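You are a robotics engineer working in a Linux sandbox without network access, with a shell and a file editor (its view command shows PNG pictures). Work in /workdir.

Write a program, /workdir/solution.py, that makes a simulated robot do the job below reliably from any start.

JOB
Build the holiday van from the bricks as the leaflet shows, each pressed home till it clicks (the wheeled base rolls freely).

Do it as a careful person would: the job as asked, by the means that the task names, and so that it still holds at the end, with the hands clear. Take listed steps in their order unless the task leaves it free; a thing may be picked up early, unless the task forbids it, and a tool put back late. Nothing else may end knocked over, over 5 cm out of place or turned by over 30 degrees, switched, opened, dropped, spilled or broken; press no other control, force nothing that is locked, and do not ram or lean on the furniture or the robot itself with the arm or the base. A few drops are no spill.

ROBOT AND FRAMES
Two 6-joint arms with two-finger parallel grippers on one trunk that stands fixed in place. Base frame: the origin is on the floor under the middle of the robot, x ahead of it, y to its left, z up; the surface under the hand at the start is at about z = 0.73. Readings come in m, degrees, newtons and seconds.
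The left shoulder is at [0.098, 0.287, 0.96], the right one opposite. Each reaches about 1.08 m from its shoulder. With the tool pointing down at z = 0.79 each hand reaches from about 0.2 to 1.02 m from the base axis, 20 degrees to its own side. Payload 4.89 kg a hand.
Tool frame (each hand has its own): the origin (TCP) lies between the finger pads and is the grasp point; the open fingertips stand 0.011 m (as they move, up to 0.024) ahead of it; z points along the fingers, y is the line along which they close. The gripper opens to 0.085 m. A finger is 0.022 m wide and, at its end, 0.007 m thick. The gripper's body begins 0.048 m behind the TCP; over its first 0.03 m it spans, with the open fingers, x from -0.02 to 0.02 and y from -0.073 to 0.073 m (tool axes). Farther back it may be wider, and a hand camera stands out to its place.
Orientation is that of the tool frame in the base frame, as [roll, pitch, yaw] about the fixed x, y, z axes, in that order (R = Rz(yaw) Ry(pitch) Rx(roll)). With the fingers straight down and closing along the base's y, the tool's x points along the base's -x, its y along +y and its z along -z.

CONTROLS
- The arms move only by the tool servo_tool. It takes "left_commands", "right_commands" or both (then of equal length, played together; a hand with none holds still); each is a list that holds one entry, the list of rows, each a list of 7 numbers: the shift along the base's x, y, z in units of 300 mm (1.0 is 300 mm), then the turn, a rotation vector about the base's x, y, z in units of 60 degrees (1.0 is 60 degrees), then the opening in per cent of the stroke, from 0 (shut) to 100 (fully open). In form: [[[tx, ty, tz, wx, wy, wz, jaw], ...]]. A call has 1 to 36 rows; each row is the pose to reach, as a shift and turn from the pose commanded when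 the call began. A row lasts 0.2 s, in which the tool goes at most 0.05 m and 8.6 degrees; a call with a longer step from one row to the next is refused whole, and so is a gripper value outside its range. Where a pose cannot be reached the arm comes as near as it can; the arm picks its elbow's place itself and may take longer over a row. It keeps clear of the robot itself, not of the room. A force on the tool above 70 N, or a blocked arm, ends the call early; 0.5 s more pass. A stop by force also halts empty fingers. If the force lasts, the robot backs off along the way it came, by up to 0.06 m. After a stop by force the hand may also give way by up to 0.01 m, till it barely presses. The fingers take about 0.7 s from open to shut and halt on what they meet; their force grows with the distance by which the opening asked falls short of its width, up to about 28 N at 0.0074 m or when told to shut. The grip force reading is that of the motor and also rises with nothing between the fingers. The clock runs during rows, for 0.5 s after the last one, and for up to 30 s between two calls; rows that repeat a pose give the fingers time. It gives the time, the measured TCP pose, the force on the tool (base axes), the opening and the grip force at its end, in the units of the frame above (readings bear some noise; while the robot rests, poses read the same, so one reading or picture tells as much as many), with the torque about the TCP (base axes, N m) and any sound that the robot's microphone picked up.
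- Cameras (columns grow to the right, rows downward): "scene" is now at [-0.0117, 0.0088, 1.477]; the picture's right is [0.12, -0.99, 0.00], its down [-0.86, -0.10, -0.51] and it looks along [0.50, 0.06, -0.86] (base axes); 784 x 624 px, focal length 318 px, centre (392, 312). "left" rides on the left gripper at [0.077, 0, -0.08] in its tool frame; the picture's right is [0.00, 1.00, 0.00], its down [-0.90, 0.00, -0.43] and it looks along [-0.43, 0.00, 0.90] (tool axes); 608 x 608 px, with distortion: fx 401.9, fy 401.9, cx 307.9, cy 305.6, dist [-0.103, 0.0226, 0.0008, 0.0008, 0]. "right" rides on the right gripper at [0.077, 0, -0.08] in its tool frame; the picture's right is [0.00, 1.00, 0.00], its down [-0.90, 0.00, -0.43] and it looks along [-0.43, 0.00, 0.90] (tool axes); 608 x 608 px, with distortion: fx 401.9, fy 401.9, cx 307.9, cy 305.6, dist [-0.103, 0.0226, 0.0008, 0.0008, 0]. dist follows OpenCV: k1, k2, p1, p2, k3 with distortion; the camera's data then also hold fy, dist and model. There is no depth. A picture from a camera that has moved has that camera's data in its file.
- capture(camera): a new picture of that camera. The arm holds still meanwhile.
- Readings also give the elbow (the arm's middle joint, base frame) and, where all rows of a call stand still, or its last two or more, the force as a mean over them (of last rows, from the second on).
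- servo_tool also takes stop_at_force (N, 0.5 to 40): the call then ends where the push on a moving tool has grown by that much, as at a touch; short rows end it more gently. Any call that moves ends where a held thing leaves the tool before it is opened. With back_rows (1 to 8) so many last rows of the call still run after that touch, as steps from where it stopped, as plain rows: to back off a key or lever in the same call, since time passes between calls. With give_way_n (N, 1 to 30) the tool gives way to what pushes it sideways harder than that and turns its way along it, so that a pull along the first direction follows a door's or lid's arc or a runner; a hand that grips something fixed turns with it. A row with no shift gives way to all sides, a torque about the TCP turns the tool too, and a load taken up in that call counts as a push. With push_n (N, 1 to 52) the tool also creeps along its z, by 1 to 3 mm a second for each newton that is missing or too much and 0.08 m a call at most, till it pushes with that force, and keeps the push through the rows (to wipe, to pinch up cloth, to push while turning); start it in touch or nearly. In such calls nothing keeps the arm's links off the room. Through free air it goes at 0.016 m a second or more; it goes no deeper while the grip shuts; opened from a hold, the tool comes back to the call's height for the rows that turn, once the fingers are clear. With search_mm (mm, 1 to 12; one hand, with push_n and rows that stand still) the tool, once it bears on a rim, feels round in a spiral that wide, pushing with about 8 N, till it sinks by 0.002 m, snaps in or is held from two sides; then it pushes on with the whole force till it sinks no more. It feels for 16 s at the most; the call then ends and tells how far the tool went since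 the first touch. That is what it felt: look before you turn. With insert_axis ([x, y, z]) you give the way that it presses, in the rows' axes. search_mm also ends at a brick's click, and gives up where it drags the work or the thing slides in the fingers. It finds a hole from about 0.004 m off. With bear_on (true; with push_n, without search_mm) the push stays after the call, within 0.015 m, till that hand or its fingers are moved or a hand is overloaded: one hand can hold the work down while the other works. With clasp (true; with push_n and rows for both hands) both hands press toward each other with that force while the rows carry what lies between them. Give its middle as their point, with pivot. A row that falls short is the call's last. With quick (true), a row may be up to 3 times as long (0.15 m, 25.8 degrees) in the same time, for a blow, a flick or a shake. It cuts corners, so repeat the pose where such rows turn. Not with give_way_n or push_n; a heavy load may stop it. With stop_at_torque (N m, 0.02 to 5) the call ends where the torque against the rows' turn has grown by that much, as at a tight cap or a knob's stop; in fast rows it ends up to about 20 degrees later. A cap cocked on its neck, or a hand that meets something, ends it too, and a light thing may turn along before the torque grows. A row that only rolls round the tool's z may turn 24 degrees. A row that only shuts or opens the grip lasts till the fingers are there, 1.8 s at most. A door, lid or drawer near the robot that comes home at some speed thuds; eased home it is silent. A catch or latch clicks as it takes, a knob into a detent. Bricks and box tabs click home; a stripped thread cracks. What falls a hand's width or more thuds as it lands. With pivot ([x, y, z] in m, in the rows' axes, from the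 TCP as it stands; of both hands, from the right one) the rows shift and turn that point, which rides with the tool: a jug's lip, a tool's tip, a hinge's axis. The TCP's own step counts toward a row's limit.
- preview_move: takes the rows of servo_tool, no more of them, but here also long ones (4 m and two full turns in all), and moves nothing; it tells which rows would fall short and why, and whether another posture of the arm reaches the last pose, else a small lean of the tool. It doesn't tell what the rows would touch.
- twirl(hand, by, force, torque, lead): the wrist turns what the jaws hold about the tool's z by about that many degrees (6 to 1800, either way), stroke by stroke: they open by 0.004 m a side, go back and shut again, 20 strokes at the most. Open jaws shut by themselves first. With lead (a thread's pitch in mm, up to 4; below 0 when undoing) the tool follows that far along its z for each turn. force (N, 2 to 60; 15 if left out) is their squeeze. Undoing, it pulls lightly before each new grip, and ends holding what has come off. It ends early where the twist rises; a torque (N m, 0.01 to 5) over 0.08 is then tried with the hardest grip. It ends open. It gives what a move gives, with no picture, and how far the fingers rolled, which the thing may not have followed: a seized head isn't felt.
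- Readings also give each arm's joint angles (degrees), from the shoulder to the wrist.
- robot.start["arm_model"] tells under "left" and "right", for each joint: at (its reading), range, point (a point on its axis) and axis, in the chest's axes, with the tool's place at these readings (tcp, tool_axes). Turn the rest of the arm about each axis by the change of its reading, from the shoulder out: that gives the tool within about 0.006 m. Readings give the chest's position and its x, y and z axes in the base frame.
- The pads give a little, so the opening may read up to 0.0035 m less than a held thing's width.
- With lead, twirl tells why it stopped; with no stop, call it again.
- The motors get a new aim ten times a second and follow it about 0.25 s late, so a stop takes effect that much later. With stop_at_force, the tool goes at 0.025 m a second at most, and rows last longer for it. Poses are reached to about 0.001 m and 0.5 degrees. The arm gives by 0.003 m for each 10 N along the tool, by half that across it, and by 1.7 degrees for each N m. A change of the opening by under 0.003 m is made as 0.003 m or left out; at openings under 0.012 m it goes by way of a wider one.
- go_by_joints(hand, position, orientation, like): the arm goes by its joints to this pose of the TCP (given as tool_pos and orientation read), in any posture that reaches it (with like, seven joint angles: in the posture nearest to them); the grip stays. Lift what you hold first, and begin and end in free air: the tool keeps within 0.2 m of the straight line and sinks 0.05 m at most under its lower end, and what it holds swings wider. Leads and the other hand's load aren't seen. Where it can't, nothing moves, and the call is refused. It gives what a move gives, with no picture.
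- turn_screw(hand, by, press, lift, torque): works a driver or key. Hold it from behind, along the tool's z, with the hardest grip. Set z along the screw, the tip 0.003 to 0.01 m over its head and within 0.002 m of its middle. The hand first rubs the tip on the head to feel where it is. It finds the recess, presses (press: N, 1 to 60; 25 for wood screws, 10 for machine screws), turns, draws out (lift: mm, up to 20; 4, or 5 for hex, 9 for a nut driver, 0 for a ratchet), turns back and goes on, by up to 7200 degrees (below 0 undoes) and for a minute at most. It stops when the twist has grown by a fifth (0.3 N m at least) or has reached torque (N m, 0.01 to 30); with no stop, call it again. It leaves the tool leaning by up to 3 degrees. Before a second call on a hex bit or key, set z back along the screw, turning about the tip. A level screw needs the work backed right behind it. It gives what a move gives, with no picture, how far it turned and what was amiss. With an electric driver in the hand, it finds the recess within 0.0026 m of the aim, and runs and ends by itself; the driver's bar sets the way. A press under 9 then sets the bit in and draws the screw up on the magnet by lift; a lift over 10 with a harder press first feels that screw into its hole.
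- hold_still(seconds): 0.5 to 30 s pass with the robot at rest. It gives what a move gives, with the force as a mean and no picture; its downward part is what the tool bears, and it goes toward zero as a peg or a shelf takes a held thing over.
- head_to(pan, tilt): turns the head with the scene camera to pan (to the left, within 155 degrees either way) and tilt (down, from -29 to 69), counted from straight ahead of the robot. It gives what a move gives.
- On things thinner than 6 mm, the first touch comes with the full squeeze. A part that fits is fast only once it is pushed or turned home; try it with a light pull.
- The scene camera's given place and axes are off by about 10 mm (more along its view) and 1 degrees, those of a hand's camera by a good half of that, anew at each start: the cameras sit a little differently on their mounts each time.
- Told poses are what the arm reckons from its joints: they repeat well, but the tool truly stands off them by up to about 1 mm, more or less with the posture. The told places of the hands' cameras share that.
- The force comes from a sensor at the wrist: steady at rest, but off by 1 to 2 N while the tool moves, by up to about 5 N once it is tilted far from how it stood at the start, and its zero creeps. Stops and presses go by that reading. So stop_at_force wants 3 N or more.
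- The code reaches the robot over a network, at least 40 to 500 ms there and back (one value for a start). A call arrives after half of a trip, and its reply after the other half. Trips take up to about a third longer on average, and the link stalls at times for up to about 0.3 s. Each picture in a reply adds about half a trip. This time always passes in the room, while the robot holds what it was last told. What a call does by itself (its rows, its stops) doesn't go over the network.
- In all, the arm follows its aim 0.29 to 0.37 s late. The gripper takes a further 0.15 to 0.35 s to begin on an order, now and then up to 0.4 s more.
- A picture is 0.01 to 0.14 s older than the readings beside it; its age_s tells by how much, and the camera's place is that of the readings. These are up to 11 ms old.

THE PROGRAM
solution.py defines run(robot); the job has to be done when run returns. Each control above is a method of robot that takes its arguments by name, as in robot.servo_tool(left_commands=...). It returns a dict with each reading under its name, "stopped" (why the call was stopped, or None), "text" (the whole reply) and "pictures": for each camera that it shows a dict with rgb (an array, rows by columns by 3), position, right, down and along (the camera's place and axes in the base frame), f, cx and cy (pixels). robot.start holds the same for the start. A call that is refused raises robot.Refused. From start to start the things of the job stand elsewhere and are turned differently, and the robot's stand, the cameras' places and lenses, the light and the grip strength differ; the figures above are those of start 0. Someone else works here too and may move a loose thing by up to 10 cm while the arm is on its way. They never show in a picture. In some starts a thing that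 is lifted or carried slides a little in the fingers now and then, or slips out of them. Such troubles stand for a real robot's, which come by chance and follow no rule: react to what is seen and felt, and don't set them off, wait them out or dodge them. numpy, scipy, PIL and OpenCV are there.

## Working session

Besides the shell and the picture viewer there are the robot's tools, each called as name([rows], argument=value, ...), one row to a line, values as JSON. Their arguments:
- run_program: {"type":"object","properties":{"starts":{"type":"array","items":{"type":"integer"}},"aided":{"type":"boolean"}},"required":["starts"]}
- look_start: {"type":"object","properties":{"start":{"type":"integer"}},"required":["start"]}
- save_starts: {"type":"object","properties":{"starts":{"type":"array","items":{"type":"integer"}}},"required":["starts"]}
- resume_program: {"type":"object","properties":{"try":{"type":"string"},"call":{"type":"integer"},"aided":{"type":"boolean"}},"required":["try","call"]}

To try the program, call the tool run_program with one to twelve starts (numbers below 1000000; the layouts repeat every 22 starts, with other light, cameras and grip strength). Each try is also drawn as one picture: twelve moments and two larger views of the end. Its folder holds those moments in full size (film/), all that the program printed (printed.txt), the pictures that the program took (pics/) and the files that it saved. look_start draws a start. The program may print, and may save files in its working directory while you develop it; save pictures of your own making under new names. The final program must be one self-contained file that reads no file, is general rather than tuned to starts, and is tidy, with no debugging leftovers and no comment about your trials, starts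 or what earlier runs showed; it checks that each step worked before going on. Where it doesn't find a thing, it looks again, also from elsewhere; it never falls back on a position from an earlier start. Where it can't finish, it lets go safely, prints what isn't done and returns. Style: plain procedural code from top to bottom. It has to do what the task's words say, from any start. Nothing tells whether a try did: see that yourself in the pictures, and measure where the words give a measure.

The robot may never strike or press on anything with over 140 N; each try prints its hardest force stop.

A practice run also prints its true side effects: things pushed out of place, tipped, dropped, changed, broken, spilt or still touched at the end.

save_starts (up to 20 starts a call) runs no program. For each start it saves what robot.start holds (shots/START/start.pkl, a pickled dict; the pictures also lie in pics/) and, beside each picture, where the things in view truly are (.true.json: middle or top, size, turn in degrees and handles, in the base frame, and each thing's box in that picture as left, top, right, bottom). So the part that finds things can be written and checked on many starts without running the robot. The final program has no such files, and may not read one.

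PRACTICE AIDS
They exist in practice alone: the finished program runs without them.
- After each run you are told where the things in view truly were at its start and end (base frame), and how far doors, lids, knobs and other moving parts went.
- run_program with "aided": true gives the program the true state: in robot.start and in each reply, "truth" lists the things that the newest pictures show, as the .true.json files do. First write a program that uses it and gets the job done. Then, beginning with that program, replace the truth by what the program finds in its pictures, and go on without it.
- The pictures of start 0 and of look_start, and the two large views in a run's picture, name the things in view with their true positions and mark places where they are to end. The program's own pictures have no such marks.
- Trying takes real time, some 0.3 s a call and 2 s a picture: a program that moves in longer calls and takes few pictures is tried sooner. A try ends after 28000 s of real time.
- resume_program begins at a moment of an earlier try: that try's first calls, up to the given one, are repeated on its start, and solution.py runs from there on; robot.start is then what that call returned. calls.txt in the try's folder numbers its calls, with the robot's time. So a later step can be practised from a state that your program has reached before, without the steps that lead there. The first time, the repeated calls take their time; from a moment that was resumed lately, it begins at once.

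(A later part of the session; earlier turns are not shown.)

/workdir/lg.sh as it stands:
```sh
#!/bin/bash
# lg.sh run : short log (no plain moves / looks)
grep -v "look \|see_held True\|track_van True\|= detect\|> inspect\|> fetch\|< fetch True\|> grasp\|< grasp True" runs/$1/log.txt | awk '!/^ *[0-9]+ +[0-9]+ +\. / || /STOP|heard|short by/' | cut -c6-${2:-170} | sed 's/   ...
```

```bash
cd /workdir; cat src/d_motion.py src/e_plan.py
```

```text
# ---------------------------------------------------------------- moving the arms

def tool_pose(job, hand):
    now = job["now"]
    return frame(Rotation.from_euler("xyz", now[hand + "_orientation"], degrees=True).as_matrix(), now[hand + "_tool_pos"])


def arm_chain(job, hand, angles):
    """The tool's pose and the joints' places and axes at these joint angles."""
    arm, move = job["arms"][hand], job["chest"]
    places, axes = [], []
    for at, point, axis, value in zip(arm["at"], arm["point"], arm["axis"], angles):
        places.append(carry(move, point))
        axes.append(move[:3, :3] @ axis)
        spin = turn(axis, value - at)
        move = move @ frame(spin, point - spin @ point)
    return move @ frame(np.transpose(arm["tool_axes"]), arm["tcp"]), np.array(places), np.array(axes)


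def shoulder(job, hand):
    return carry(job["chest"], job["arms"][hand]["point"][0])


def bearing(job, hand, point):
    """The direction in which the point lies from the hand's shoulder."""
    way = point - shoulder(job, hand)
    return np.degrees(np.arctan2(way[1], way[0]))


def lean_and_yaw(pose, about=0.0):
    """A tool's orientation as a lean (rotation vector) after a yaw within a half turn of about."""
    lean = least_turn(-UP, pose[:3, 2])
    return rotvec(lean), about + (heading(lean.T @ pose[:3, :3] @ DOWN) - about + 180) % 360 - 180


def hanging(yaw, lean=(0, 0, 0)):
    return cv2.Rodrigues(np.array(lean, float))[0] @ turn("z", yaw) @ DOWN


def sense(job, hand):
    """Which way the arm's first and last joints count; one arm mirrors the other."""
    return np.sign(job["arms"][hand]["axis"][0][2])


def joint_angles(job, hand, pose):
    """The joint angles that put the tool at the pose, elbow up, or None."""
    arm, way = job["arms"][hand], sense(job, hand)
    angles, (low, high) = np.array(arm["at"], float), np.transpose(arm["range"])
    swing = bearing(job, hand, pose[:3, 3] - 0.24 * pose[:3, 2]) - bearing(job, hand, carry(job["chest"], arm["tcp"]))
    angles[0] += way * swing
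    angles[6] = angles[0] - way * lean_and_yaw(pose, way * angles[0])[1]
    for _ in range(20):
        tool, places, axes = arm_chain(job, hand, angles)
        miss = np.r_[pose[:3, 3] - tool[:3, 3], 0.3 * rotvec(pose[:3, :3] @ tool[:3, :3].T)]
        if np.linalg.norm(miss) < MM:
            return angles if ((angles >= low + 3) & (angles <= high - 3) | (low == high)).all() else None
        slopes = np.c_[np.cross(axes, tool[:3, 3] - places), 0.3 * axes]
        step = np.degrees(slopes @ np.linalg.solve(slopes.T @ slopes + 1e-4 * np.eye(6), miss))
        angles += step * min(1, 25 / np.abs(step).max())
        angles[3] = max(angles[3], 5)
    return None


def arm_links(job, hand, angles):
    """Points along each of the arm's links: mount, shoulder, upper arm, forearm, two of the wrist, hand."""
    tool, places, _ = arm_chain(job, hand, angles)
    joints = np.r_[[places[0] - 0.15 * UP], places[[0, 1, 3, 4, 5, 6]], [tool[:3, 3]]]
    return np.linspace(joints[:-1], joints[1:], 8, axis=1)


def wrist_place(pose):
    return carry(pose, (0, 0, -0.242))


def reaches(job, hand, pose, bend=22):
    """Whether the arm gets there with the elbow bent, its links over the board and clear of all things and of the robot."""
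    if any(np.linalg.norm(wrist_place(pose) - place) < 0.04 for place in job["barred"][hand]):
        return False
    angles = joint_angles(job, hand, pose)
    if angles is None or angles[3] < bend or not 20 < angles[5] < 160:
        return False
    links = arm_links(job, hand, angles)
    outer = np.r_[links[4:6, 0], [wrist_place(pose), carry(pose, (0.085, 0, -0.1))]]
    x, y, z = carry(inverse(job["board"]), outer).T
    inside = (x < 0.2) & (np.abs(y) < 0.61) & (x + np.abs(y) < 0.7)
    high = z[:3] > 0.045 + np.array([clear_height(job, place) for place in outer[:3]]) - BOARD_Z
    return inside.all() and high.all() and cdist(np.vstack(links[3:]), job["parked"][HANDS[hand == "left"]]).min() > 0.18


def clear_height(job, place):
    """The height from which on nothing on the board is in the way near this place."""
    height = BOARD_Z + 0.065
    if job["van"] is None:
        return height + 0.06
    gap = np.linalg.norm((place - job["van"]["pose"][:3, 3])[:2])
    return max(height, np.interp(gap, (0.22, 0.3), (BOARD_Z + MODELS["van"]["high"][2] + 0.018, height)))


def raised(job, hand, pose):
    """The pose, lifted till the gripper and its load are clear of all things."""
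    points = gripper_points(job["now"][hand + "_opening"])
    if job["held"] is not None and job["held"]["hand"] == hand:
        points = np.r_[points, carry(job["held"]["grip"], MODELS[job["held"]["kind"]]["corners"])]
    return shifted(pose, UP * max(0, clear_height(job, pose[:3, 3]) - carry(pose, points)[:, 2].min()))


def listen(job, reply):
    """Notes a part's click as it goes home, and its pop as it comes loose again."""
    for line in reply.get("text", "").splitlines():
        if line.startswith("heard") and ("click" in line or "pop" in line):
            job["clicked"] = line.rfind("click") > line.rfind("pop")


def servo(job, hand, poses, start, **options):
    """One call that runs the tool through the poses, counted from the pose start; False if it was stopped."""
    steps = np.array([step_between(start, pose) for pose in poses]) / np.repeat([0.3, np.radians(60)], 3)
    jaws = float(np.clip(100 * job["jaws"][hand] / STROKE, 0, 100))
    job["now"] = job["robot"].servo_tool(**{hand + "_commands": [[step + [jaws] for step in steps.tolist()]]}, **options)
    listen(job, job["now"])
    return not job["now"]["stopped"]


def follow(job, hand, poses, stride=0.04, loaded=False, **options):
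    """Moves the tool straight from pose to pose; False if it was stopped on the way.

    The tool stands a little off the arm's aim, anew after each move, and far off it
    when loaded. So the aim is kept count of, and only drawn toward the readings.
    """
    path = [job["aims"][hand]]
    for pose in poses:
        last = path[-1]
        step = step_between(last, pose)
        count = int(np.ceil(max(np.linalg.norm(step[:3]) / stride, np.degrees(np.linalg.norm(step[3:])) / 7.1) - 1e-4))
        path += [nudged(last, step * (i + 1) / count, last[:3, 3]) for i in range(count)]
    path.append(path[-1])
    going = True
    while going and len(path) > 1:
        turned = [np.degrees(np.linalg.norm(step_between(path[0], pose)[3:])) for pose in path[:37]]
        end = next((i for i, degrees in enumerate(turned) if degrees > 115), len(turned) - 1)
        going = servo(job, hand, path[1:end + 1], path[0], **options)
        path = path[end:]
    miss = step_between(path[0], tool_pose(job, hand))
    share = 0 if going and loaded else 0.4 if going and np.linalg.norm(miss[:3]) < 1.5 * MM else 1
    job["aims"][hand] = nudged(path[0], share * miss, path[0][:3, 3])
    return going


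def travel(job, hand, goal):
    """Moves the tool up, over the things on the board and down to the goal; notes where the arm falls short."""
    start, angles = tool_pose(job, hand), job["now"][hand + "_joint angles"]
    aim = joint_angles(job, hand, goal)
    lean0, yaw0 = lean_and_yaw(start, sense(job, hand) * (angles[0] - angles[6]))
    lean1, yaw1 = lean_and_yaw(goal, bearing(job, hand, goal[:3, 3]) if aim is None else sense(job, hand) * (aim[0] - aim[6]))
    count = 1 + int(max(np.linalg.norm(goal[:3, 3] - start[:3, 3]) / 0.035,
                        (abs(yaw1 - yaw0) + np.degrees(np.linalg.norm(lean1 - lean0))) / 7))
    way = [raised(job, hand, frame(hanging(yaw0 + share * (yaw1 - yaw0), lean0 + share * (lean1 - lean0)),
                                   start[:3, 3] + share * (goal[:3, 3] - start[:3, 3])))
           for share in np.linspace(0, 1, count + 1)]
    if not follow(job, hand, way + [goal]):
        return False
    if 1.5 * MM < np.linalg.norm(tool_pose(job, hand)[:3, 3] - goal[:3, 3]) < 0.03:
        follow(job, hand, [goal])
    miss = step_between(tool_pose(job, hand), goal)
    if np.linalg.norm(miss[:3]) > 3 * MM or np.linalg.norm(miss[3:]) > np.radians(3):
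        job["barred"][hand].append(wrist_place(goal))
        return False
    return True


def set_jaws(job, hand, opening):
    """Opens or shuts the fingers on the spot."""
    job["jaws"][hand] = opening
    follow(job, hand, [], loaded=True)


def park(job, hand):
    goal = frame(DOWN, PARKS[hand])
    if np.linalg.norm(tool_pose(job, hand)[:3, 3] - PARKS[hand]) > 0.02:
        travel(job, hand, goal)


def take_turn(job, hand):
    """Gets the other hand out of this one's way."""
    park(job, HANDS[hand == "left"])


def viewpoint(job, hand, point, distance, yaw, lean=(0, 0, 0)):
    """A pose that aims the tool at the point, leaning to or from the shoulder as far as the reach asks, or None."""
    home = unit((shoulder(job, hand) - point) * (1, 1, 0))
    for extra in sorted(range(-30, 35, 5), key=abs):
        rotation = turn(np.cross(UP, home), extra) @ hanging(yaw, lean)
        pose = frame(rotation, point - distance * rotation[:, 2])
        if reaches(job, hand, pose):
            return pose
    return None


# ---------------------------------------------------------------- planning grasps

def obstacles_near(job, place, but=None):
    """Points on all things near the place."""
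    things = [part for part in job["parts"] + [job["van"]] if part is not but]
    points = np.vstack([carry(part["pose"], MODELS[part["kind"]]["skin"]) for part in things])
    return points[np.linalg.norm((points - place)[:, :2], axis=1) < 0.22]


def touches(tool, opening, points, margin):
    """Whether the gripper at this pose comes within the margin of one of the points."""
    local, boxes = carry(inverse(tool), points), gripper_boxes(opening)
    return any(((local > low - margin) & (local < high + margin)).all(1).any() for low, high in boxes)


def backed(tool, distance):
    return shifted(tool, -distance * tool[:3, 2])


def way_is_free(tool, width, opening, points, margin):
    """Whether the open gripper gets down to the pose and can shut there."""
    way = [backed(tool, distance) for distance in np.linspace(0, APPROACH, 4)]
    way += [shifted(way[-1], UP * height) for height in (0.02, 0.04, 0.06)]
    return not (touches(tool, width, points, margin) or any(touches(pose, opening, points, margin) for pose in way))


def floor_room(job, points):
    """How far the points stay above the board or the table (the least along the last axis)."""
    floor = np.where(board_outside(job["board"], points) < 4 * MM, BOARD_Z, TABLE_Z)
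    return (points[..., 2] - floor).min(-1)


def grasp_plan(job, part, hand, tool, width, snug):
    """The plan to take the part with the tool at this pose, if nothing is in the way and the arm gets there."""
    opening = min(STROKE, width + (5 if snug else 11) * MM)
    if any(np.abs(tool - failed)[:3, :3].max() < 0.1 and np.abs(tool - failed)[:3, 3].max() < 5 * MM for failed in job["failed"]):
        return None
    if not (way_is_free(tool, width, opening, obstacles_near(job, tool[:3, 3], part), (1 if snug else 3) * MM) and
            way_is_free(tool, opening, opening, carry(part["pose"], MODELS[part["kind"]]["skin"]), -1.5 * MM) and
            reaches(job, hand, tool) and reaches(job, hand, backed(tool, APPROACH))):
        return None
    return {"part": part, "hand": hand, "tool": tool, "width": width, "opening": opening}


def hands_for(job, place):
    """The hands, the one at work or else the nearer one first."""
    return sorted(HANDS, key=lambda hand: np.linalg.norm(place - shoulder(job, hand)) +
                  0.25 * np.linalg.norm(tool_pose(job, hand)[:3, 3] - place))


def building_grip(kind, facing, offset=0.0):
    """The tool's pose on a part that is to be pressed home, the camera behind it (facing 0) or ahead (180)."""
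    reach = tip_reach(2 * MODELS[kind]["high"][1])
    return frame(hanging(facing), (offset - 4 * MM * (kind == "slope"), 0, TIP_ROOM[kind] + reach))


def can_build(job, hand, seat, grip):
    tool = job["van"]["pose"] @ seat @ grip
    return reaches(job, hand, tool, 35) and reaches(job, hand, shifted(tool, 0.07 * UP))


def plan_building(job, part, seat):
    """A grasp from which the part can go straight onto the van, or None."""
    kind = part["kind"]
    width, inward = 2 * MODELS[kind]["high"][1], 0 if seat[0, 3] > 0 else 180
    least_room = -1.5 * MM if angle(part["pose"][:3, 2], UP) < 3 else 1.5 * MM
    for snug, offset, facing in itertools.product((False, True), (0, 4 * MM, -4 * MM), (inward, 180 - inward)):
        if offset and kind in ("windscreen", "green"):
            continue
        grip = building_grip(kind, facing, offset)
        for hand in hands_for(job, middle_of(part)):
            here = tool_pose(job, hand)
            poses = sorted((part["pose"] @ same for same in symmetries(kind)), key=lambda pose: -(pose @ grip)[:3, 0] @ here[:3, 0])
            for pose in poses if can_build(job, hand, seat, grip) else ():
                tool = pose @ grip
                if angle(tool[:3, 2], -UP) < 40 and floor_room(job, carry(tool, gripper_points(width))) > least_room:
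                    plan = grasp_plan(job, part, hand, tool, width, snug)
                    if plan:
                        return dict(plan, grip=inverse(grip), down=None)
    return None


def grip_faces(kind):
    """For each line along which a part can be gripped: that line, its width and points of the faces there."""
    model = MODELS[kind]
    for degrees in range(0, 180, 15 if kind == "green" else 90):
        axis, half = turn("z", degrees)[:, 0], model["high"][int(degrees == 90)]
        u, z = np.meshgrid(np.arange(-31, 32, 2) * MM, np.arange(1, 40, 2) * MM)
        points = np.outer(u, np.cross(UP, axis)) + np.outer(z, UP)
        depth = (half - 1.6 * MM) * axis
        yield axis, 2 * half, points[within(points + depth, model["bodies"]) & within(points - depth, model["bodies"])]


def free_spots(job, part, hand, builders):
    """Places on the board with room round them, that this hand and one of the builders reach, the best first."""
    grid = carry(job["board"], [(x, y, 0) for x in np.arange(-0.1, 0.101, 0.025) for y in np.arange(-0.325, 0.33, 0.025)])
    things = [carry(other["pose"], MODELS[other["kind"]]["skin"]) for other in job["parts"] + [job["van"]] if other is not part]
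    room = cKDTree(np.vstack(things + job["blocked"])[:, :2]).query(grid[:, :2])[0]
    worth = np.minimum(room, 0.085) - 0.05 * np.linalg.norm(grid - middle_of(part), axis=1)
    worth += 0.3 * np.minimum(-board_outside(job["board"], grid), 0.11)

    def handy(one, spot):
        return reaches(job, one, frame(hanging(bearing(job, one, spot)), spot + 0.03 * UP), 45)

    spots = []
    for index in np.argsort(-worth):
        spot = grid[index]
        if (room[index] > 0.047 and all(np.linalg.norm(spot - other) > 0.06 for other in spots) and
                handy(hand, spot) and any(handy(one, spot) for one in builders)):
            spots.append(spot)
            if len(spots) == 5:
                break
    return spots


def plan_setting_down(job, part, hand, grip, rest, width, spots):
    """The tool's pose that sets the part, turned by rest, down on one of the spots, or None."""
    lift = -lowest(part["kind"], frame(rest))
    for spot in spots:
        points = obstacles_near(job, spot, part)
        centred = rest @ MODELS[part["kind"]]["middle"] * (1, 1, 0)
        tools = [frame(turn("z", yaw), spot) @ frame(rest, lift * UP - centred) @ grip for yaw in range(0, 360, 30)]
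        ahead = bearing(job, hand, spot)
        for tool in sorted(tools, key=lambda tool: abs(lean_and_yaw(tool, ahead)[1] - ahead)):
            if (reaches(job, hand, tool) and reaches(job, hand, backed(tool, APPROACH)) and
                    way_is_free(tool, width, min(STROKE, width + 0.02), points, 8 * MM)):
                return tool
    return None


def best_holds(job, pose, rest, kind, axes, width, face):
    """A few places for the fingertips on the faces, with the tool's axes given, as poses in the part's frame."""
    x, z = face @ axes[:, 0], face @ axes[:, 2]
    a, b = (ticks.reshape(-1, 1) for ticks in np.meshgrid(x.mean() + np.arange(-18, 19, 3) * MM,
                                                          z.mean() + np.arange(-14, 20, 1.0) * MM))
    area = 4 * ((np.abs(x - a) < 11 * MM) & (z < b) & (z > b - 30 * MM)).sum(1)
    places = a * axes[:, 0] + (b - tip_reach(width)) * axes[:, 2]
    points = places[:, None] + gripper_points(width) @ axes.T
    room = np.minimum(floor_room(job, carry(pose, points)), (points @ rest[2]).min(1) - lowest(kind, frame(rest)))
    worth = np.minimum(area, 200) - 4 * np.hypot(a - x.mean(), b - 8 * MM - z.mean())[:, 0] / MM + 15 * np.minimum(room / MM, 2.5)
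    holds = []
    for index in np.argsort(-worth):
        if area[index] >= 44 and room[index] > 0.5 * MM and all(np.linalg.norm(places[index] - hold[:3, 3]) > 5 * MM for hold in holds):
            holds.append(frame(axes, places[index]))
            if len(holds) == 3:
                break
    return holds


def plan_tidying(job, part, builders):
    """A grasp and a free spot for setting the part down as nearly upright as can be, or None."""
    kind, pose = part["kind"], part["pose"]
    options = []
    for axis, width, face in grip_faces(kind):
        for closing, pitch in itertools.product((axis, -axis), range(-170, 181, 10)):
            along = turn(closing, pitch) @ -UP
            lean = angle(pose[:3, :3] @ along, -UP)
            for slant in {min(abs(pitch), limit) for limit in (65, 50, 35)} if lean < 62 else ():
                over = abs(pitch) - slant
                cost = 3 * over + 0.02 * (lean ** 2 + 0.7 * slant ** 2)
                axes = np.c_[np.cross(closing, along), closing, along]
                options += [(cost + 40 * snug, snug, axes, turn(closing, -np.sign(pitch) * over), width, face) for snug in (False, True)]
    spots, hopeless = {}, set()
    for _, snug, axes, rest, width, face in sorted(options, key=lambda option: option[0]):
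        for hand, grip in itertools.product(hands_for(job, middle_of(part)), best_holds(job, pose, rest, kind, axes, width, face)):
            slant = (hand, round((rest @ axes)[2, 0], 2))
            plan = slant not in hopeless and grasp_plan(job, part, hand, pose @ grip, width, snug)
            if plan:
                if hand not in spots:
                    spots[hand] = free_spots(job, part, hand, builders)
                down = plan_setting_down(job, part, hand, grip, rest, width, spots[hand])
                if down is not None:
                    return dict(plan, grip=inverse(grip), down=down)
                hopeless.add(slant)
    return None


def builders_for(job, kind, seat):
    return [hand for hand in HANDS if any(can_build(job, hand, seat, building_grip(kind, facing)) for facing in (0, 180))]


def plan_for(job, part, wanted, seat):
    """How to take the part to the van if it is of the wanted kind, or else to a better spot, or else a neighbour out of its way."""
    if part["kind"] == wanted:
        plan = plan_building(job, part, seat) or plan_tidying(job, part, builders_for(job, wanted, seat))
    else:
        plan = plan_tidying(job, part, HANDS)
    for other in sorted(job["parts"], key=lambda other: np.linalg.norm(middle_of(other) - middle_of(part))):
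        if plan is None and other is not part and np.linalg.norm(middle_of(other) - middle_of(part)) < 0.1:
            plan = plan_tidying(job, other, HANDS)
    return plan
```

```bash
cd /workdir; sed -n 1,290p src/f_task.py
```

```text
# ---------------------------------------------------------------- looking

def look(job, hand):
    reply = job["robot"].capture(camera=hand)
    listen(job, reply)
    view = make_view(reply["pictures"][hand], tool_pose(job, hand), job["now"][hand + "_opening"], job["fixes"][hand])
    if job["held"] is not None:
        view["hiding"].append(carry(view["tool"] @ job["held"]["grip"], 1.2 * MODELS[job["held"]["kind"]]["corners"]))
    return view


def look_from(job, hand, point, distance, yaw, lean=(0, 0, 0)):
    """A view of the point from about that pose, or None if the hand can't get there."""
    pose = viewpoint(job, hand, point, distance, yaw, lean)
    if pose is None:
        return None
    take_turn(job, hand)
    travel(job, hand, raised(job, hand, pose))
    return look(job, hand)


def see_board(job):
    """Finds the board with the head's camera, turning the head till it stands out."""
    found = []
    for head in (None, (0, 55), (25, 50), (-25, 50), (0, 38)):
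        if head is not None:
            job["now"] = job["robot"].head_to(pan=head[0], tilt=head[1])
        found.append(find_board([make_view(job["robot"].capture(camera="scene")["pictures"]["scene"])]))
        if found[-1][1] > 0.6:
            break
    job["board"], score = max(found, key=lambda one: one[1])
    return score > 0.45


def survey_views(job, round_):
    """Views that cover the board; later rounds look from other places."""
    across, yaw = ((-0.1, 0), (0.03, 0), (-0.05, 90))[round_ % 3]
    for hand, along in (("left", 0.31), ("left", 0.1), ("right", -0.1), ("right", -0.31)):
        turned = heading(job["board"]) - yaw * np.sign(along)
        view = look_from(job, hand, carry(job["board"], (across, along, 0)), 0.29, turned)
        if view is not None:
            yield view


def track_van(job, view, radius=3 * MM, depth=3 * MM, blockers=(), spins=LEVEL):
    """Fits the van near where it was; the studs repeat, so the places one stud off are tried as well."""
    found = locate(view, MODELS["van"], job["van"]["pose"], radius, depth, blockers, spins)
    if found["support"] < 0.5 and radius < PITCH / 3:
        return track_van(job, view, PITCH / 2, depth, blockers, spins)
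    hops = [fit([view], MODELS["van"], found["pose"] @ frame(None, PITCH * np.array(hop)), blockers=blockers, spins=spins)
            for hop in ((1, 0, 0), (-1, 0, 0), (0, 1, 0), (0, -1, 0))]
    second, found = sorted([found] + hops, key=lambda one: one["support"])[-2:]
    if found["support"] < np.clip(second["support"] + 0.1, 0.38, 0.5) or angle(found["pose"][:3, 2], UP) > 4:
        return False
    job["van"] = dict(found, kind="van", pose=found["pose"] if spins is FREE else upright(found["pose"]))
    return True


def seek_van(job, hand):
    """Looks for the van from high up, round its last place first and then all over the board."""
    places = [] if job["van"] is None else [job["van"]["pose"][:3, 3]]
    places += list(carry(job["board"], [(x, y, 0) for x in (-0.03, 0.08) for y in (0.1, -0.12, 0.28, -0.28)]))
    for place, yaw in itertools.product(places, (0, 90)):
        view = look_from(job, hand, place, 0.27, heading(job["board"]) + yaw)
        found = [] if view is None else detect(view, job["board"], ["van"], 0.1)
        if found:
            before, job["van"] = job["van"], found[0]
            if track_van(job, view):
                return True
            job["van"] = before
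    return False


def calibrate(job, hand):
    """Works out how the hand's camera sits on its mount, from views of the base."""
    corners, ahead = MODELS["van"]["corners"], heading(job["board"])
    views, poses = [], []
    for yaw, lean in ((0, (0, 0, 0)), (0, (0, -22, 0)), (0, (22, 0, 0)), (0, (-22, 0, 0)), (75, (0, 0, 0)), (-75, (0, 0, 0))):
        centre = middle_of(job["van"])
        view = look_from(job, hand, centre, 0.08, ahead + yaw, job["board"][:3, :3] @ np.radians(lean))
        before = job["van"]
        if view is not None and track_van(job, view, 7.8 * MM, 12 * MM, spins=FREE):
            views.append(view)
            poses.append(job["van"]["pose"])
            job["van"] = before if len(views) > 1 else job["van"]
    if len(views) < 4:
        return False
    seen = [carry(inverse(view["camera"]) @ pose, corners) for view, pose in zip(views, poses)]

    def guess(x):
        return nudged(np.eye(4), x[:6], np.zeros(3)), nudged(poses[0], x[6:], poses[0][:3, 3])

    def misses(x):
        fix, base = guess(x)
        gaps = [carry(view["told"] @ fix, points) - carry(base, corners) for view, points in zip(views, seen)]
        return np.r_[np.ravel(gaps), 0.02 * x[:6], 0.3 * (base[2, 3] - BOARD_Z)] / MM

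    best = least_squares(misses, np.zeros(12), x_scale=MM)
    if np.sqrt(np.mean(best.fun ** 2)) > 0.6:
        return False
    job["fixes"][hand], base = guess(best.x)
    job["van"] = dict(job["van"], pose=upright(base))
    return True


def loose_kinds(job):
    return sorted({kind for _, kind, *_ in LEAFLET[len(job["built"]):]})


def gap_between(part, place):
    return np.linalg.norm((middle_of(part) - place)[:2])


def at_van(job, part):
    """Whether a loose part lies on the van or right beside it."""
    points = carry(inverse(job["van"]["pose"]) @ part["pose"], MODELS[part["kind"]]["skin"])
    return (np.abs(points[:, :2]) < MODELS["van"]["high"][:2] + 2 * MM).all(1).any()


def note_parts(job, found, sure):
    """Takes new sightings into the list of loose parts; only a sure one ousts an older one."""
    for part in found:
        same = [old for old in job["parts"] if gap_between(old, middle_of(part)) < 0.02]
        if sure(part, same) or not same:
            job["parts"] = [old for old in job["parts"] if all(old is not one for one in same)] + [part]


def survey(job, round_):
    """Lists the loose parts anew."""
    views = list(survey_views(job, round_))
    if round_ == 0:
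        board = refine_board(views, find_board(views)[0])["pose"]
        job["board"] = frame(board[:3, :3], (*board[:2, 3], BOARD_Z))
    job["parts"] = []
    for view in views:
        known = [job["van"]] + [part for part in job["parts"] if part["shown"] > 0.95 and part["support"] > 0.65]
        found = detect(view, job["board"], loose_kinds(job), 0.12 if round_ else 0.06, known)
        note_parts(job, found, lambda part, same: all(part["rating"] > old["rating"] for old in same))


def inspect(job, hand, part, yaw):
    """Looks at a part and its neighbours from close by; gives it as it is now, or None if it is gone."""
    place = middle_of(part)
    view = look_from(job, hand, place, 0.085, yaw)
    if view is None:
        return None
    if gap_between(job["van"], place) < 0.15:
        track_van(job, view)
    job["parts"] = [old for old in job["parts"] if old is not part]
    if at_van(job, part):
        van = [moved_solids(MODELS["van"]["bodies"], job["van"]["pose"])]
        again = dict(part, **locate(view, MODELS[part["kind"]], part["pose"], 4 * MM, 3 * MM, van))
        if again["support"] > 0.52:
            job["parts"].append(again)
            return again
    found = detect(view, job["board"], loose_kinds(job), 0.12, [job["van"]], place, 0.1)
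    central = [one for one in found if gap_between(one, place) < np.interp(one["shown"], (0.55, 0.6, 0.89, 0.9), (0, 0.025, 0.025, 0.085))]
    for one in central:
        free = fit([view], MODELS[one["kind"]], one["pose"])
        if free["support"] > one["support"] + 0.03:
            one.update(free)
        if angle(one["pose"][:3, 2], UP) < 3 and abs(one["pose"][2, 3] - BOARD_Z) < 3 * MM:
            one["pose"] = shifted(upright(one["pose"]), 0.7 * (BOARD_Z - one["pose"][2, 3]) * UP)
    note_parts(job, found, lambda one, same: any(one is other for other in central))
    return next((one for one in central if gap_between(one, place) < 0.025), None)


def search_round(job, kind, place):
    """Looks for a part that has gone missing at this place, from several sides; whether it was found."""
    count = sum(part["kind"] == kind for part in job["parts"])
    near_van = gap_between(job["van"], place) < 0.13
    centre = middle_of(job["van"]) if near_van else np.r_[place[:2], BOARD_Z]
    for distance, yaw in ((0.12, 0), (0.12, 120), (0.12, -120), (0.2, 60), (0.2, -60)):
        hand = hands_for(job, centre)[0]
        job["jaws"][hand] = STROKE
        view = look_from(job, hand, centre, distance, bearing(job, hand, centre) + yaw)
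        if view is None:
            continue
        stray = near_van and track_van(job, view) and detect_stray(view, job["board"], job["van"]["pose"], kind)
        found = [stray] if stray else []
        note_parts(job, found + detect(view, job["board"], loose_kinds(job), 0.15, [job["van"]] + found, centre, 0.22),
                   lambda part, same: False)
        if sum(part["kind"] == kind for part in job["parts"]) > count:
            return True
    return False


def see_held(job, view, steady=False):
    """Fits the held part anew, as it may have slid between the pads or turned about their line.

    Close to the van too few of its edges show to tell its distance. There it is
    held steady: if that fits at all, it has only slid along the fingers.
    """
    held, tool = job["held"], view["tool"]
    model, pose = MODELS[held["kind"]], tool @ held["grip"]
    spins = [tool[:3, 1]] + [pose[:3, 2]] * (held["kind"] == "green")
    van = [moved_solids(MODELS["van"]["bodies"], job["van"]["pose"])]
    best = first = locate(view, model, pose, 3 * MM, 3 * MM, van, spins)
    for degrees in (0, 10, -10, 22, -22, 38, -38) if first["support"] < 0.56 else ():
        swung = nudged(pose, np.r_[0, 0, 0, np.radians(degrees) * tool[:3, 1]], carry(pose, model["middle"]))
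        other = locate(view, model, swung, 9 * MM, 9 * MM, van, spins)
        centred = abs(carry(inverse(tool) @ other["pose"], model["middle"])[1]) < 1.5 * MM
        if centred and other["support"] > max(best["support"], first["support"] + 0.08):
            best = other
    if best["support"] < 0.45:
        return False
    if steady:
        kept = fit([view], model, pose, blockers=van, spins=spins, shifts=tool[:3, 1:3].T)
        best = kept if kept["support"] > best["support"] - 0.14 else best
    held["grip"] = inverse(tool) @ best["pose"]
    return True


# ---------------------------------------------------------------- handling the parts

def still_held(job):
    held = job["held"]
    return abs(job["now"][held["hand"] + "_opening"] - held["width"]) < 4 * MM


def grasp(job, plan):
    """Takes the part as planned; False if the fingers met something or shut on nothing."""
    hand, tool, part = plan["hand"], plan["tool"], plan["part"]
    job["jaws"][hand] = plan["opening"]
    if travel(job, hand, backed(tool, APPROACH)) and follow(job, hand, [tool], 4 * MM, stop_at_force=6):
        job["held"] = {"hand": hand, "kind": part["kind"], "grip": plan["grip"], "width": plan["width"]}
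        set_jaws(job, hand, plan["width"] - SQUEEZE)
        if still_held(job):
            job["parts"] = [other for other in job["parts"] if other is not part]
            return True
        job["held"] = None
        set_jaws(job, hand, plan["opening"])
    job["failed"].append(tool)
    follow(job, hand, [backed(tool, APPROACH)])
    return False


def unload(job, hand):
    """Takes the force off without moving the tool."""
    if job["now"][hand + "_wrist_force"][2] > 3:
        follow(job, hand, [tool_pose(job, hand)], 3 * MM, loaded=True)


def release(job):
    """Opens the fingers and backs the hand off; gives the part as it was left."""
    held, job["held"] = job["held"], None
    hand, tool = held["hand"], tool_pose(job, held["hand"])
    unload(job, hand)
    set_jaws(job, hand, held["width"] + 12 * MM)
    follow(job, hand, [backed(tool, APPROACH)], 0.02)
    return {"kind": held["kind"], "pose": tool @ held["grip"], "shown": 0.0, "support": 0.0, "rating": 0.0}


def note_loss(job):
    """The part has left the fingers; it will be looked for below them."""
    held, job["held"] = job["held"], None
    print("The", held["kind"], "slipped out of the fingers.")
    job["lost"].append((held["kind"], tool_pose(job, held["hand"])[:3, 3]))


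def set_down(job, down):
    """Carries the held part to the tool pose down, lowers it till it touches and lets go."""
    held = job["held"]
    hand, wanted = held["hand"], down @ held["grip"]
    travel(job, hand, raised(job, hand, down))
    if still_held(job) and see_held(job, look(job, hand)):
        again = wanted @ inverse(held["grip"])
        points = carry(again, gripper_points(held["width"]))
        down = again if floor_room(job, points) > 0 and reaches(job, hand, again) else down
    down = shifted(down, UP * (BOARD_Z - lowest(held["kind"], down @ held["grip"])))
    room = max(floor_room(job, carry(down, gripper_points(held["width"]))), MM)
    if still_held(job) and follow(job, hand, [shifted(down, 4 * MM * UP)], 4 * MM, stop_at_force=5):
        follow(job, hand, [shifted(down, -room * UP)], 0.8 * MM, stop_at_force=3)
    if not still_held(job):
        note_loss(job)
    elif tool_pose(job, hand)[2, 3] > down[2, 3] + 8 * MM and len(job["blocked"]) < 4:
        job["blocked"].append(wanted[None, :3, 3])
        put_back(job)
    else:
        job["parts"].append(release(job))


def put_back(job):
    """Sets the held part down on a free spot, the way it hangs in the fingers or upright."""
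    held = job["held"]
    hand, tool = held["hand"], tool_pose(job, held["hand"])
    part = {"kind": held["kind"], "pose": tool @ held["grip"]}
    spots = free_spots(job, part, hand, HANDS)
```

```bash
cd /workdir; sed -n 290,600p src/f_task.py; cat devtail.py
```

```text
    spots = free_spots(job, part, hand, HANDS)
    rest = np.eye(3) if angle(held["grip"][:3, 2], -UP) < 40 else part["pose"][:3, :3]
    down = plan_setting_down(job, part, hand, inverse(held["grip"]), rest, held["width"], spots)
    if down is None:
        down = frame(tool[:3, :3], spots[0] if spots else job["board"][:3, 3])
    set_down(job, down)


def side_rises(job, kind, seat):
    """How high the van's parts rise right behind the seat and right ahead of it."""
    rises = [0.0, 0.0]
    for other, place in job["built"]:
        dx, dy, dz = place[:3, 3] - seat[:3, 3]
        long, wide = (np.add(KINDS[kind][:2], KINDS[other][:2])) * PITCH / 2
        if abs(abs(dx) - long) < MM and abs(dy) < wide - MM:
            rises[int(dx > 0)] = max(rises[int(dx > 0)], dz + KINDS[other][2])
    return rises


def aim(job, seat, offset):
    """The tool's pose that puts the held part at this offset from its seat."""
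    return job["van"]["pose"] @ shifted(seat, offset) @ inverse(job["held"]["grip"])


def over_seat(job, seat):
    """Where the held part is, from its seat."""
    held = job["held"]
    return (inverse(job["van"]["pose"] @ seat) @ tool_pose(job, held["hand"]) @ held["grip"])[:3, 3]


def measure(job, steady):
    """Finds the held part and the van in one picture; gives what is amiss, if anything."""
    held = job["held"]
    if not still_held(job):
        return "it slipped out"
    view = look(job, held["hand"])
    if not see_held(job, view, steady) or angle(held["grip"][:3, 2], -UP) > 10:
        return "it sits askew in the fingers"
    load = moved_solids(MODELS[held["kind"]]["solids"], view["tool"] @ held["grip"])
    return None if track_van(job, view, blockers=[load]) else "the van has moved"


def line_up(job, seat, offset):
    """Moves the held part to the offset from its seat, again while the readings show it off to a side."""
    for enough in np.linspace(0.28, 0.5, 8) * MM:
        going = follow(job, job["held"]["hand"], [aim(job, seat, offset)], 3 * MM)
        if not going or np.linalg.norm((over_seat(job, seat) - offset)[:2]) < enough:
            break


def lower(job, hand, depth, stride, **options):
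    return follow(job, hand, [shifted(job["aims"][hand], -depth * UP)], stride, **options)


def press(job, hand, force, gap=0.0):
    """Goes down by the gap and on till the arm's give makes about that force, which drops as the part sinks."""
    lower(job, hand, gap + GIVE * max(force - job["now"][hand + "_wrist_force"][2], 2), 1.4 * MM, loaded=True)


def bring_over(job, seat, rises):
    """Carries the held part down to just over the studs or its lower neighbour; gives what is amiss, if anything."""
    hand = job["held"]["hand"]
    offset = np.array([1.5 * MM * np.sign(round(rises[0] - rises[1], 4)), 0, max(STUD, min(rises)) + HOVER])
    travel(job, hand, raised(job, hand, aim(job, seat, offset + 0.015 * UP)))
    amiss = measure(job, False)
    if amiss is None:
        goal = aim(job, seat, offset)
        follow(job, hand, [shifted(goal, UP * (tool_pose(job, hand)[2, 3] - goal[2, 3]))])
        if not follow(job, hand, [goal], 4 * MM, stop_at_force=5):
            return "something is in its way"
    return amiss


def put_on(job, seat):
    """Gets the held part onto its studs and presses as hard as the grip bears; gives what is amiss, if anything.

    A part that rides on the studs' rims can sit nearly as low as one that has
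    caught. So one that doesn't sink is lifted a little: if it stays low, it has caught.
    """
    held = job["held"]
    hand, rises = held["hand"], side_rises(job, held["kind"], seat)
    amiss = bring_over(job, seat, rises)
    nudges = 0.45 * MM * np.array([(0, 0), (0, 0), (1, 0), (-1, 0), (0, 1), (0, -1), (2, 0), (-2, 0), (0, 0)])
    misses, force, caught, job["clicked"] = 0, 0, False, False
    while amiss is None and not job["clicked"]:
        amiss = measure(job, True)
        if force and still_held(job):
            amiss = None
        if amiss or job["clicked"]:
            break
        height = over_seat(job, seat)[2]
        rim = min(rises) if STUD < min(rises) < height + 2 * MM else STUD
        spent = force > 35 or force > 20 and job["now"][hand + "_wrist_force"][2] < force - 8
        caught = caught or height < (CAUGHT - 0.7 * MM if force else CAUGHT)
        if spent and caught:
            break
        if not spent and (caught or height < CAUGHT):
            force = max(force, 16) + 7
            press(job, hand, force)
        elif force or height < rim + 0.3 * HOVER and misses < len(nudges):
            misses, force = misses + 1, 0
            follow(job, hand, [shifted(tool_pose(job, hand), max(rim + HOVER - height, MM) * UP)], 3 * MM)
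        elif misses >= len(nudges):
            amiss = "it doesn't go onto its studs"
        else:
            line_up(job, seat, np.r_[nudges[misses], rim + HOVER])
            if rim > STUD:
                lower(job, hand, over_seat(job, seat)[2] - STUD - HOVER, 2 * MM, stop_at_force=5)
                misses += over_seat(job, seat)[2] > rim - 3 * MM
            elif still_held(job):
                force = 16
                press(job, hand, force, over_seat(job, seat)[2] - 2.7 * MM)
    unload(job, hand)
    return None if job["clicked"] else amiss


def push_home(job, hand, kind, seat):
    """Presses a part that has caught on its studs home with the shut fingertips."""
    place = (-0.06 * seat[0, 3], 0, MODELS[kind]["high"][2] + CAUGHT + tip_reach(0))
    top = max((job["van"]["pose"] @ seat @ frame(hanging(facing), place) for facing in (0, 180)),
              key=lambda pose: pose[:3, 0] @ tool_pose(job, hand)[:3, 0])
    set_jaws(job, hand, 0)
    if follow(job, hand, [backed(top, 0.015), backed(top, 2 * MM)], 4 * MM, stop_at_force=6):
        for force in (18, 28, 38, 46, 54):
            if not job["clicked"]:
                press(job, hand, force)
    unload(job, hand)
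    follow(job, hand, [backed(top, 0.03)], 0.01)
    set_jaws(job, hand, 0.07)


def check_seat(job, hand, kind, seat):
    """How the part just let go sits: its pose relative to its seat, or None if it isn't seen."""
    view = look(job, hand)
    guess = job["van"]["pose"] @ seat
    if not track_van(job, view, blockers=[moved_solids(MODELS[kind]["solids"], guess)]):
        return None
    van = moved_solids(MODELS["van"]["bodies"], job["van"]["pose"])
    found = locate(view, MODELS[kind], job["van"]["pose"] @ shifted(seat, MM * UP), 3 * MM, 3 * MM, [van], LEVEL)
    return inverse(job["van"]["pose"] @ seat) @ found["pose"] if found["support"] > 0.5 else None


def next_part(job, kind, tried):
    """The part to see to next: one that lies on the van, else the handiest of this kind; or None."""
    def trouble(part):
        return (angle(part["pose"][:3, 2], UP) + 100 * gap_between(part, middle_of(job["van"])) +
                40 * sum(gap_between(part, place) < 0.02 for place in tried))

    strays = [part for part in job["parts"] if middle_of(part)[2] > BOARD_Z + DECK and at_van(job, part)]
    return min(strays or [part for part in job["parts"] if part["kind"] == kind], key=trouble, default=None)


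def fetch(job, kind, seat):
    """Gets a part of this kind into a hand, held so that it can be pressed on."""
    rounds, turns = itertools.count(1), itertools.cycle((0, 0, 70, -70, 130, -130))
    aside, tried = next(turns), []
    for _ in range(30):
        while job["lost"]:
            search_round(job, *job["lost"].pop())
        part = next_part(job, kind, tried)
        if part is None:
            round_ = next(rounds)
            if round_ > 3:
                return False
            survey(job, round_)
            if next_part(job, kind, tried) is None:
                search_round(job, kind, middle_of(job["van"]))
            continue
        tried.append(middle_of(part))
        plan = plan_for(job, part, kind, seat)
        target = plan["part"] if plan else part
        hand = plan["hand"] if plan else hands_for(job, middle_of(part))[len(tried) % 3 == 0]
        ahead = bearing(job, hand, middle_of(target))
        seen = inspect(job, hand, target, lean_and_yaw(plan["tool"], ahead)[1] + aside if plan else ahead + aside)
        aside = next(turns) if seen is None or plan is None else 0
        if seen is None and at_van(job, target):
            job["lost"].append((target["kind"], middle_of(target)))
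        if seen is None or seen["kind"] != target["kind"]:
            continue
        plan = plan_for(job, seen, kind, seat) if target is part else plan_tidying(job, seen, HANDS)
        if plan is None or plan["hand"] != hand or plan["part"] is not seen or not grasp(job, plan):
            continue
        if plan["down"] is None:
            return True
        set_down(job, plan["down"])
    return False


def finish(job, hand, kind, seat):
    """Checks the part that the fingers have left at its seat and pushes it home if need be; whether it is on."""
    sits = check_seat(job, hand, kind, seat)
    for _ in range(2):
        if not job["clicked"] and (sits is None or np.abs(sits[:2, 3]).max() < 1.5 * MM):
            push_home(job, hand, kind, seat)
            sits = check_seat(job, hand, kind, seat)
    return job["clicked"] or sits is not None and np.abs(sits[:3, 3]).max() < 1.0 * MM


def build(job, kind, seat):
    """Puts one part of the leaflet on the van."""
    for _ in range(8):
        if job["held"] is None and not fetch(job, kind, seat):
            return False
        hand = job["held"]["hand"]
        amiss = put_on(job, seat)
        if amiss is None:
            release(job)
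            if finish(job, hand, kind, seat):
                MODELS["van"] = joined(MODELS["van"], kind, seat)
                job["built"].append((kind, seat))
                return True
            job["lost"].append((kind, middle_of(job["van"])))
        elif not still_held(job):
            note_loss(job)
        elif amiss == "the van has moved":
            if not seek_van(job, hand):
                return False
        else:
            print("The %s isn't on yet: %s." % (kind, amiss))
            put_back(job)
            if amiss == "something is in its way":
                job["lost"].append((kind, middle_of(job["van"])))
    return False


def prepare(job):
    """Finds the board and the base, checks the cameras and lists the parts; gives what is amiss, if anything."""
    for hand in HANDS:
        park(job, hand)
    if not see_board(job):
        return "the board wasn't found"
    for hand in HANDS:
        for attempt in range(4):
            if (job["van"] is not None and attempt == 0 or seek_van(job, hand)) and calibrate(job, hand):
                break
        else:
            return "the base wasn't found"
    survey(job, 0)
    return None


def new_job(robot):
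    """All that the program keeps count of."""
    start = robot.start
    MODELS["van"] = build_model("van")
    job = {"robot": robot, "now": start, "arms": start["arm_model"],
           "chest": frame(np.transpose(start["chest axes"]), start["chest position"]),
           "jaws": dict.fromkeys(HANDS, STROKE), "fixes": dict.fromkeys(HANDS), "barred": {hand: [] for hand in HANDS},
           "board": None, "van": None, "held": None, "clicked": False,
           "parts": [], "built": [], "lost": [], "failed": [], "blocked": []}
    job["aims"] = {hand: tool_pose(job, hand) for hand in HANDS}
    job["parked"] = {hand: np.vstack(arm_links(job, hand, joint_angles(job, hand, frame(DOWN, PARKS[hand])))) for hand in HANDS}
    return job


def build_van(job):
    """Goes through the leaflet; gives what is amiss, if anything."""
    amiss = prepare(job)
    for step, kind, ahead, left, height in LEAFLET:
        if amiss is None and not build(job, kind, frame(None, (ahead * PITCH, left * PITCH, DECK + height))):
            amiss = "the %s of step %d and all after it aren't on" % (kind, step)
    return amiss


def run(robot):
    job = new_job(robot)
    try:
        amiss = build_van(job)
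    except robot.Refused as refusal:
        amiss = "a move was refused (%s) with %d of %d parts on" % (refusal, len(job["built"]), len(LEAFLET))
    print("The van is built." if amiss is None else "Not done: %s." % amiss)
    if job["held"] is not None:
        put_back(job)
    for hand in HANDS:
        park(job, hand)


# ======== dev harness
import time as _t, pickle as _pk, traceback as _tb, os as _os
np.set_printoptions(precision=2, suppress=True, linewidth=200)
_L = open('log.txt', 'a'); _T0 = _t.time(); _depth = [0]; _J = {}; _calls = [0]; _views = []
def _log(*a):
    print('%4d %3d ' % (_t.time() - _T0, _calls[0]) + ' ' * _depth[0], *a, file=_L, flush=True)
def _p(pose): return '[%.1f %.1f %.1f y%.1f t%.1f]' % (*(pose[:3, 3] * 1000), heading(pose), min(angle(pose[:3, 2], UP), 999))
def _s(x):
    if isinstance(x, np.ndarray): return _p(x) if x.shape == (4, 4) else str(np.round(x * 1000, 1))
    if isinstance(x, dict):
        if 'robot' in x: return ''
        if 'rgb' in x: return 'view%d' % x.get('n', -1)
        if 'tool' in x and 'part' in x: return '<%s %s tool%s w%.0f/%.0f %s>' % (x['hand'], x['part']['kind'], _p(x['tool']), x['width'] * 1e3, x['opening'] * 1e3, 'BUILD' if x['down'] is None else 'down' + _p(x['down']) + _p(x['down'] @ x['grip']))
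        if 'pose' in x: return '%s%s s%.2f/%.2f r%.0f' % (x.get('kind', ''), _p(x['pose']), x.get('support', 0), x.get('shown', 0), x.get('rating', 0))
        return 'dict'
    if isinstance(x, (list, tuple)): return '(' + ', '.join(_s(i) for i in x) + ')'
    if isinstance(x, float): return '%.4g' % x
    return str(x)
def _wrap(name, after=None, enter=True):
    f = globals()[name]
    def g(*a, **k):
        if enter: _log('>', name, _s([x for x in a if not (isinstance(x, dict) and 'robot' in x)]))
        _depth[0] += 1
        try: r = f(*a, **k)
        finally: _depth[0] -= 1
        if not enter or r is not None or after: _log('<' if enter else '=', name, _s(r), after(*a) if after else '')
        return r
    globals()[name] = g
_servo0, _look0, _build0 = servo, look, build
def servo(job, hand, poses, start, **o):
    ok = _servo0(job, hand, poses, start, **o); _calls[0] += 1; r = job['now']
    heard = [l for l in r['text'].split('\n') if 'heard' in l]
    tool = tool_pose(job, hand); err = (tool[:3, 3] - poses[-1][:3, 3]) * 1000 if np.any(start != np.eye(4)) else ''
    heard += [l[:200].split('can:')[-1] for l in r['text'].split('\n') if 'out of reach' in l]
    _log('.', hand[0], len(poses), o or '', _p(tool), err, 'F', r[hand + '_wrist_force'], 'w%.1f' % (r[hand + '_opening'] * 1000), 't%.0f' % r['time_s'], *heard, ('STOP ' + str(r['stopped'])) if r['stopped'] else '')
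    return ok
_listen0 = listen
def listen(job, reply):
    if 'time_s' not in reply or 'pictures' in reply and 'left_opening' not in reply:
        if len(_views) == 3 or 'heard' in reply.get('text', ''): _log('CAPTURE heard?', list(reply), reply.get('text', '')[:300].replace('\n', '|'))
    _listen0(job, reply)
def look(job, hand):
    v = _look0(job, hand); _calls[0] += 1 + (not _views); v['n'] = len(_views); _views.append(1)
    _pk.dump(dict({k: v[k] for k in v if k not in ('dx', 'dy', 'light', 'rgb', 'valid')}, rgb=v['rgb'].astype(np.uint8), job={k: job[k] for k in job if k not in ('robot', 'now')}, now={k: x for k, x in job['now'].items() if k != 'pictures'}), open('view%03d.pkl' % v['n'], 'wb'))
    _log('look', hand, 'view%d' % v['n']); return v
def build(job, kind, seat):
    _pk.dump(({k: job[k] for k in job if k not in ('robot', 'now')}, MODELS['van']), open('state%02d.pkl' % len(job['built']), 'wb'))
    _log('#### BUILD', len(job['built']), kind); _J['job'] = job; _J['seat'] = seat
    if len(job['built']) >= _LIMIT: return False
    return _build0(job, kind, seat)
for _n in ('see_board', 'seek_van', 'inspect', 'grasp', 'set_down', 'put_back', 'put_on', 'push_home', 'note_loss', 'fetch', 'search_round'): _wrap(_n)
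_wrap('calibrate', lambda job, hand: '' if job['fixes'][hand] is None else _p(job['fixes'][hand]) + _p(job['van']['pose']))
_wrap('survey', lambda job, r: _p(job['board']) + ' n=%d\n     ' % len(job['parts']) + '\n     '.join(_s(p) for p in job['parts']))
_wrap('track_van', lambda job, *a: _s(job['van']), False)
_wrap('measure', lambda job, s: _p(inverse(job['van']['pose'] @ _J['seat']) @ tool_pose(job, job['held']['hand']) @ job['held']['grip']), False)
_wrap('see_held', lambda job, *a: _p(job['held']['grip']), False)
for _n in ('plan_for', 'detect', 'check_seat', 'detect_stray'): _wrap(_n, None, False)
_run0 = run
def run(robot):
    try: _run0(robot)
    except Exception: _log(_tb.format_exc()); print(_tb.format_exc()[-600:])
    _log('END'); print('built', len(_J['job']['built']) if _J else 0, end=' '); import resource; print('real %.0f s, %d calls, cpu %.0f s, %d MB' % (_t.time() - _T0, _calls[0], _t.process_time(), resource.getrusage(0).ru_maxrss / 1024))
```

```bash
cd /workdir; cat runs/020_start73/printed.txt; ./lg.sh 020_start73 200 | sed -n '/BUILD 4/,$p' | grep -v "plan_for.*BUILD>\|< inspect" | head -120
```

```text
The slope slipped out of the fingers.
Not done: the windscreen of step 4 and all after it aren't on.
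built 4 real 1707 s, 268 calls, cpu 181 s, 346 MB
171 #### BUILD 4 windscreen
176 > put_on ([24.0 0.0 51.1 y0.0 t0.0])
178 = measure None [0.2 0.1 22.4 y-0.0 t0.2]
181 = measure None [0.5 0.2 5.1 y0.4 t0.3]
190 = measure None [0.2 -0.3 3.0 y-0.3 t0.7]
192 = measure None [0.3 -0.4 2.9 y-0.3 t0.7]
194 = measure None [-0.2 -0.5 3.5 y-0.3 t1.1]
196 = measure None [0.0 -0.1 3.1 y-0.4 t2.6]
198 = measure None [0.2 0.6 3.4 y0.3 t3.0]
200 = measure None [0.7 0.2 -0.2 y0.2 t3.0]
204 = check_seat [-2.7 0.1 0.8 y0.1 t0.0] 
204 > search_round (windscreen, [683.7 180.9 769.3])
206 < search_round True 
211 > put_on ([24.0 0.0 51.1 y0.0 t0.0])
213 = track_van False van[683.6 180.9 742.0 y-45.8 t0.0] s0.56/1.00 r0
213 = track_van False van[683.6 180.9 742.0 y-45.8 t0.0] s0.56/1.00 r0
213 = measure the van has moved [1.3 0.2 21.6 y-0.2 t0.1]
213 < put_on the van has moved 
213 > seek_van (left)
249 < seek_van False 
249 > put_back ()
249 > set_down ([836.5 48.6 774.5 y150.0 t179.9])
253 . l 19 {'stop_at_force': 5} [836.9 48.9 825.7 y150.1 t179.9] [ 0.19 -0.17 47.53] F [-0.1, -1.2, 1.3] w63.7 t636 STOP stopped in row 8 (left hand): the force on the tool changed by as much 
253 > put_back ()
253 > set_down ([571.8 314.2 774.2 y180.0 t179.7])
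256 . l 19 {'stop_at_force': 5} [572.2 314.1 825.6 y179.8 t179.9] [ 0.05 0.57 47.58] F [0.7, 0.0, 0.7] w63.7 t643 heard: click STOP stopped in row 8 (left hand): the force on the tool chang
256 > put_back ()
256 > set_down ([536.9 384.3 774.0 y180.0 t179.9])
259 . l 18 {'stop_at_force': 5} [536.3 384.3 825.4 y-179.8 t179.8] [-0.63 -0.63 47.6 ] F [0.4, -1.4, 0.4] w63.7 t647 STOP stopped in row 7 (left hand): the force on the tool changed by as 
259 > put_back ()
259 > set_down ([589.9 261.5 773.8 y150.0 t179.8])
262 . l 19 {'stop_at_force': 5} [590.7 261.4 825.3 y149.8 t179.9] [ 1.29 0.25 46.98] F [0.7, -0.6, 1.1] w63.7 t652 STOP stopped in row 8 (left hand): the force on the tool changed by as
262 > put_back ()
262 > set_down ([659.7 48.9 774.3 y150.0 t179.9])
265 . l 19 {'stop_at_force': 5} [659.7 48.7 825.3 y150.3 t179.9] [-0.02 -0.38 47.09] F [0.5, -0.4, 1.2] w63.7 t658 STOP stopped in row 8 (left hand): the force on the tool changed by a
268 END
```

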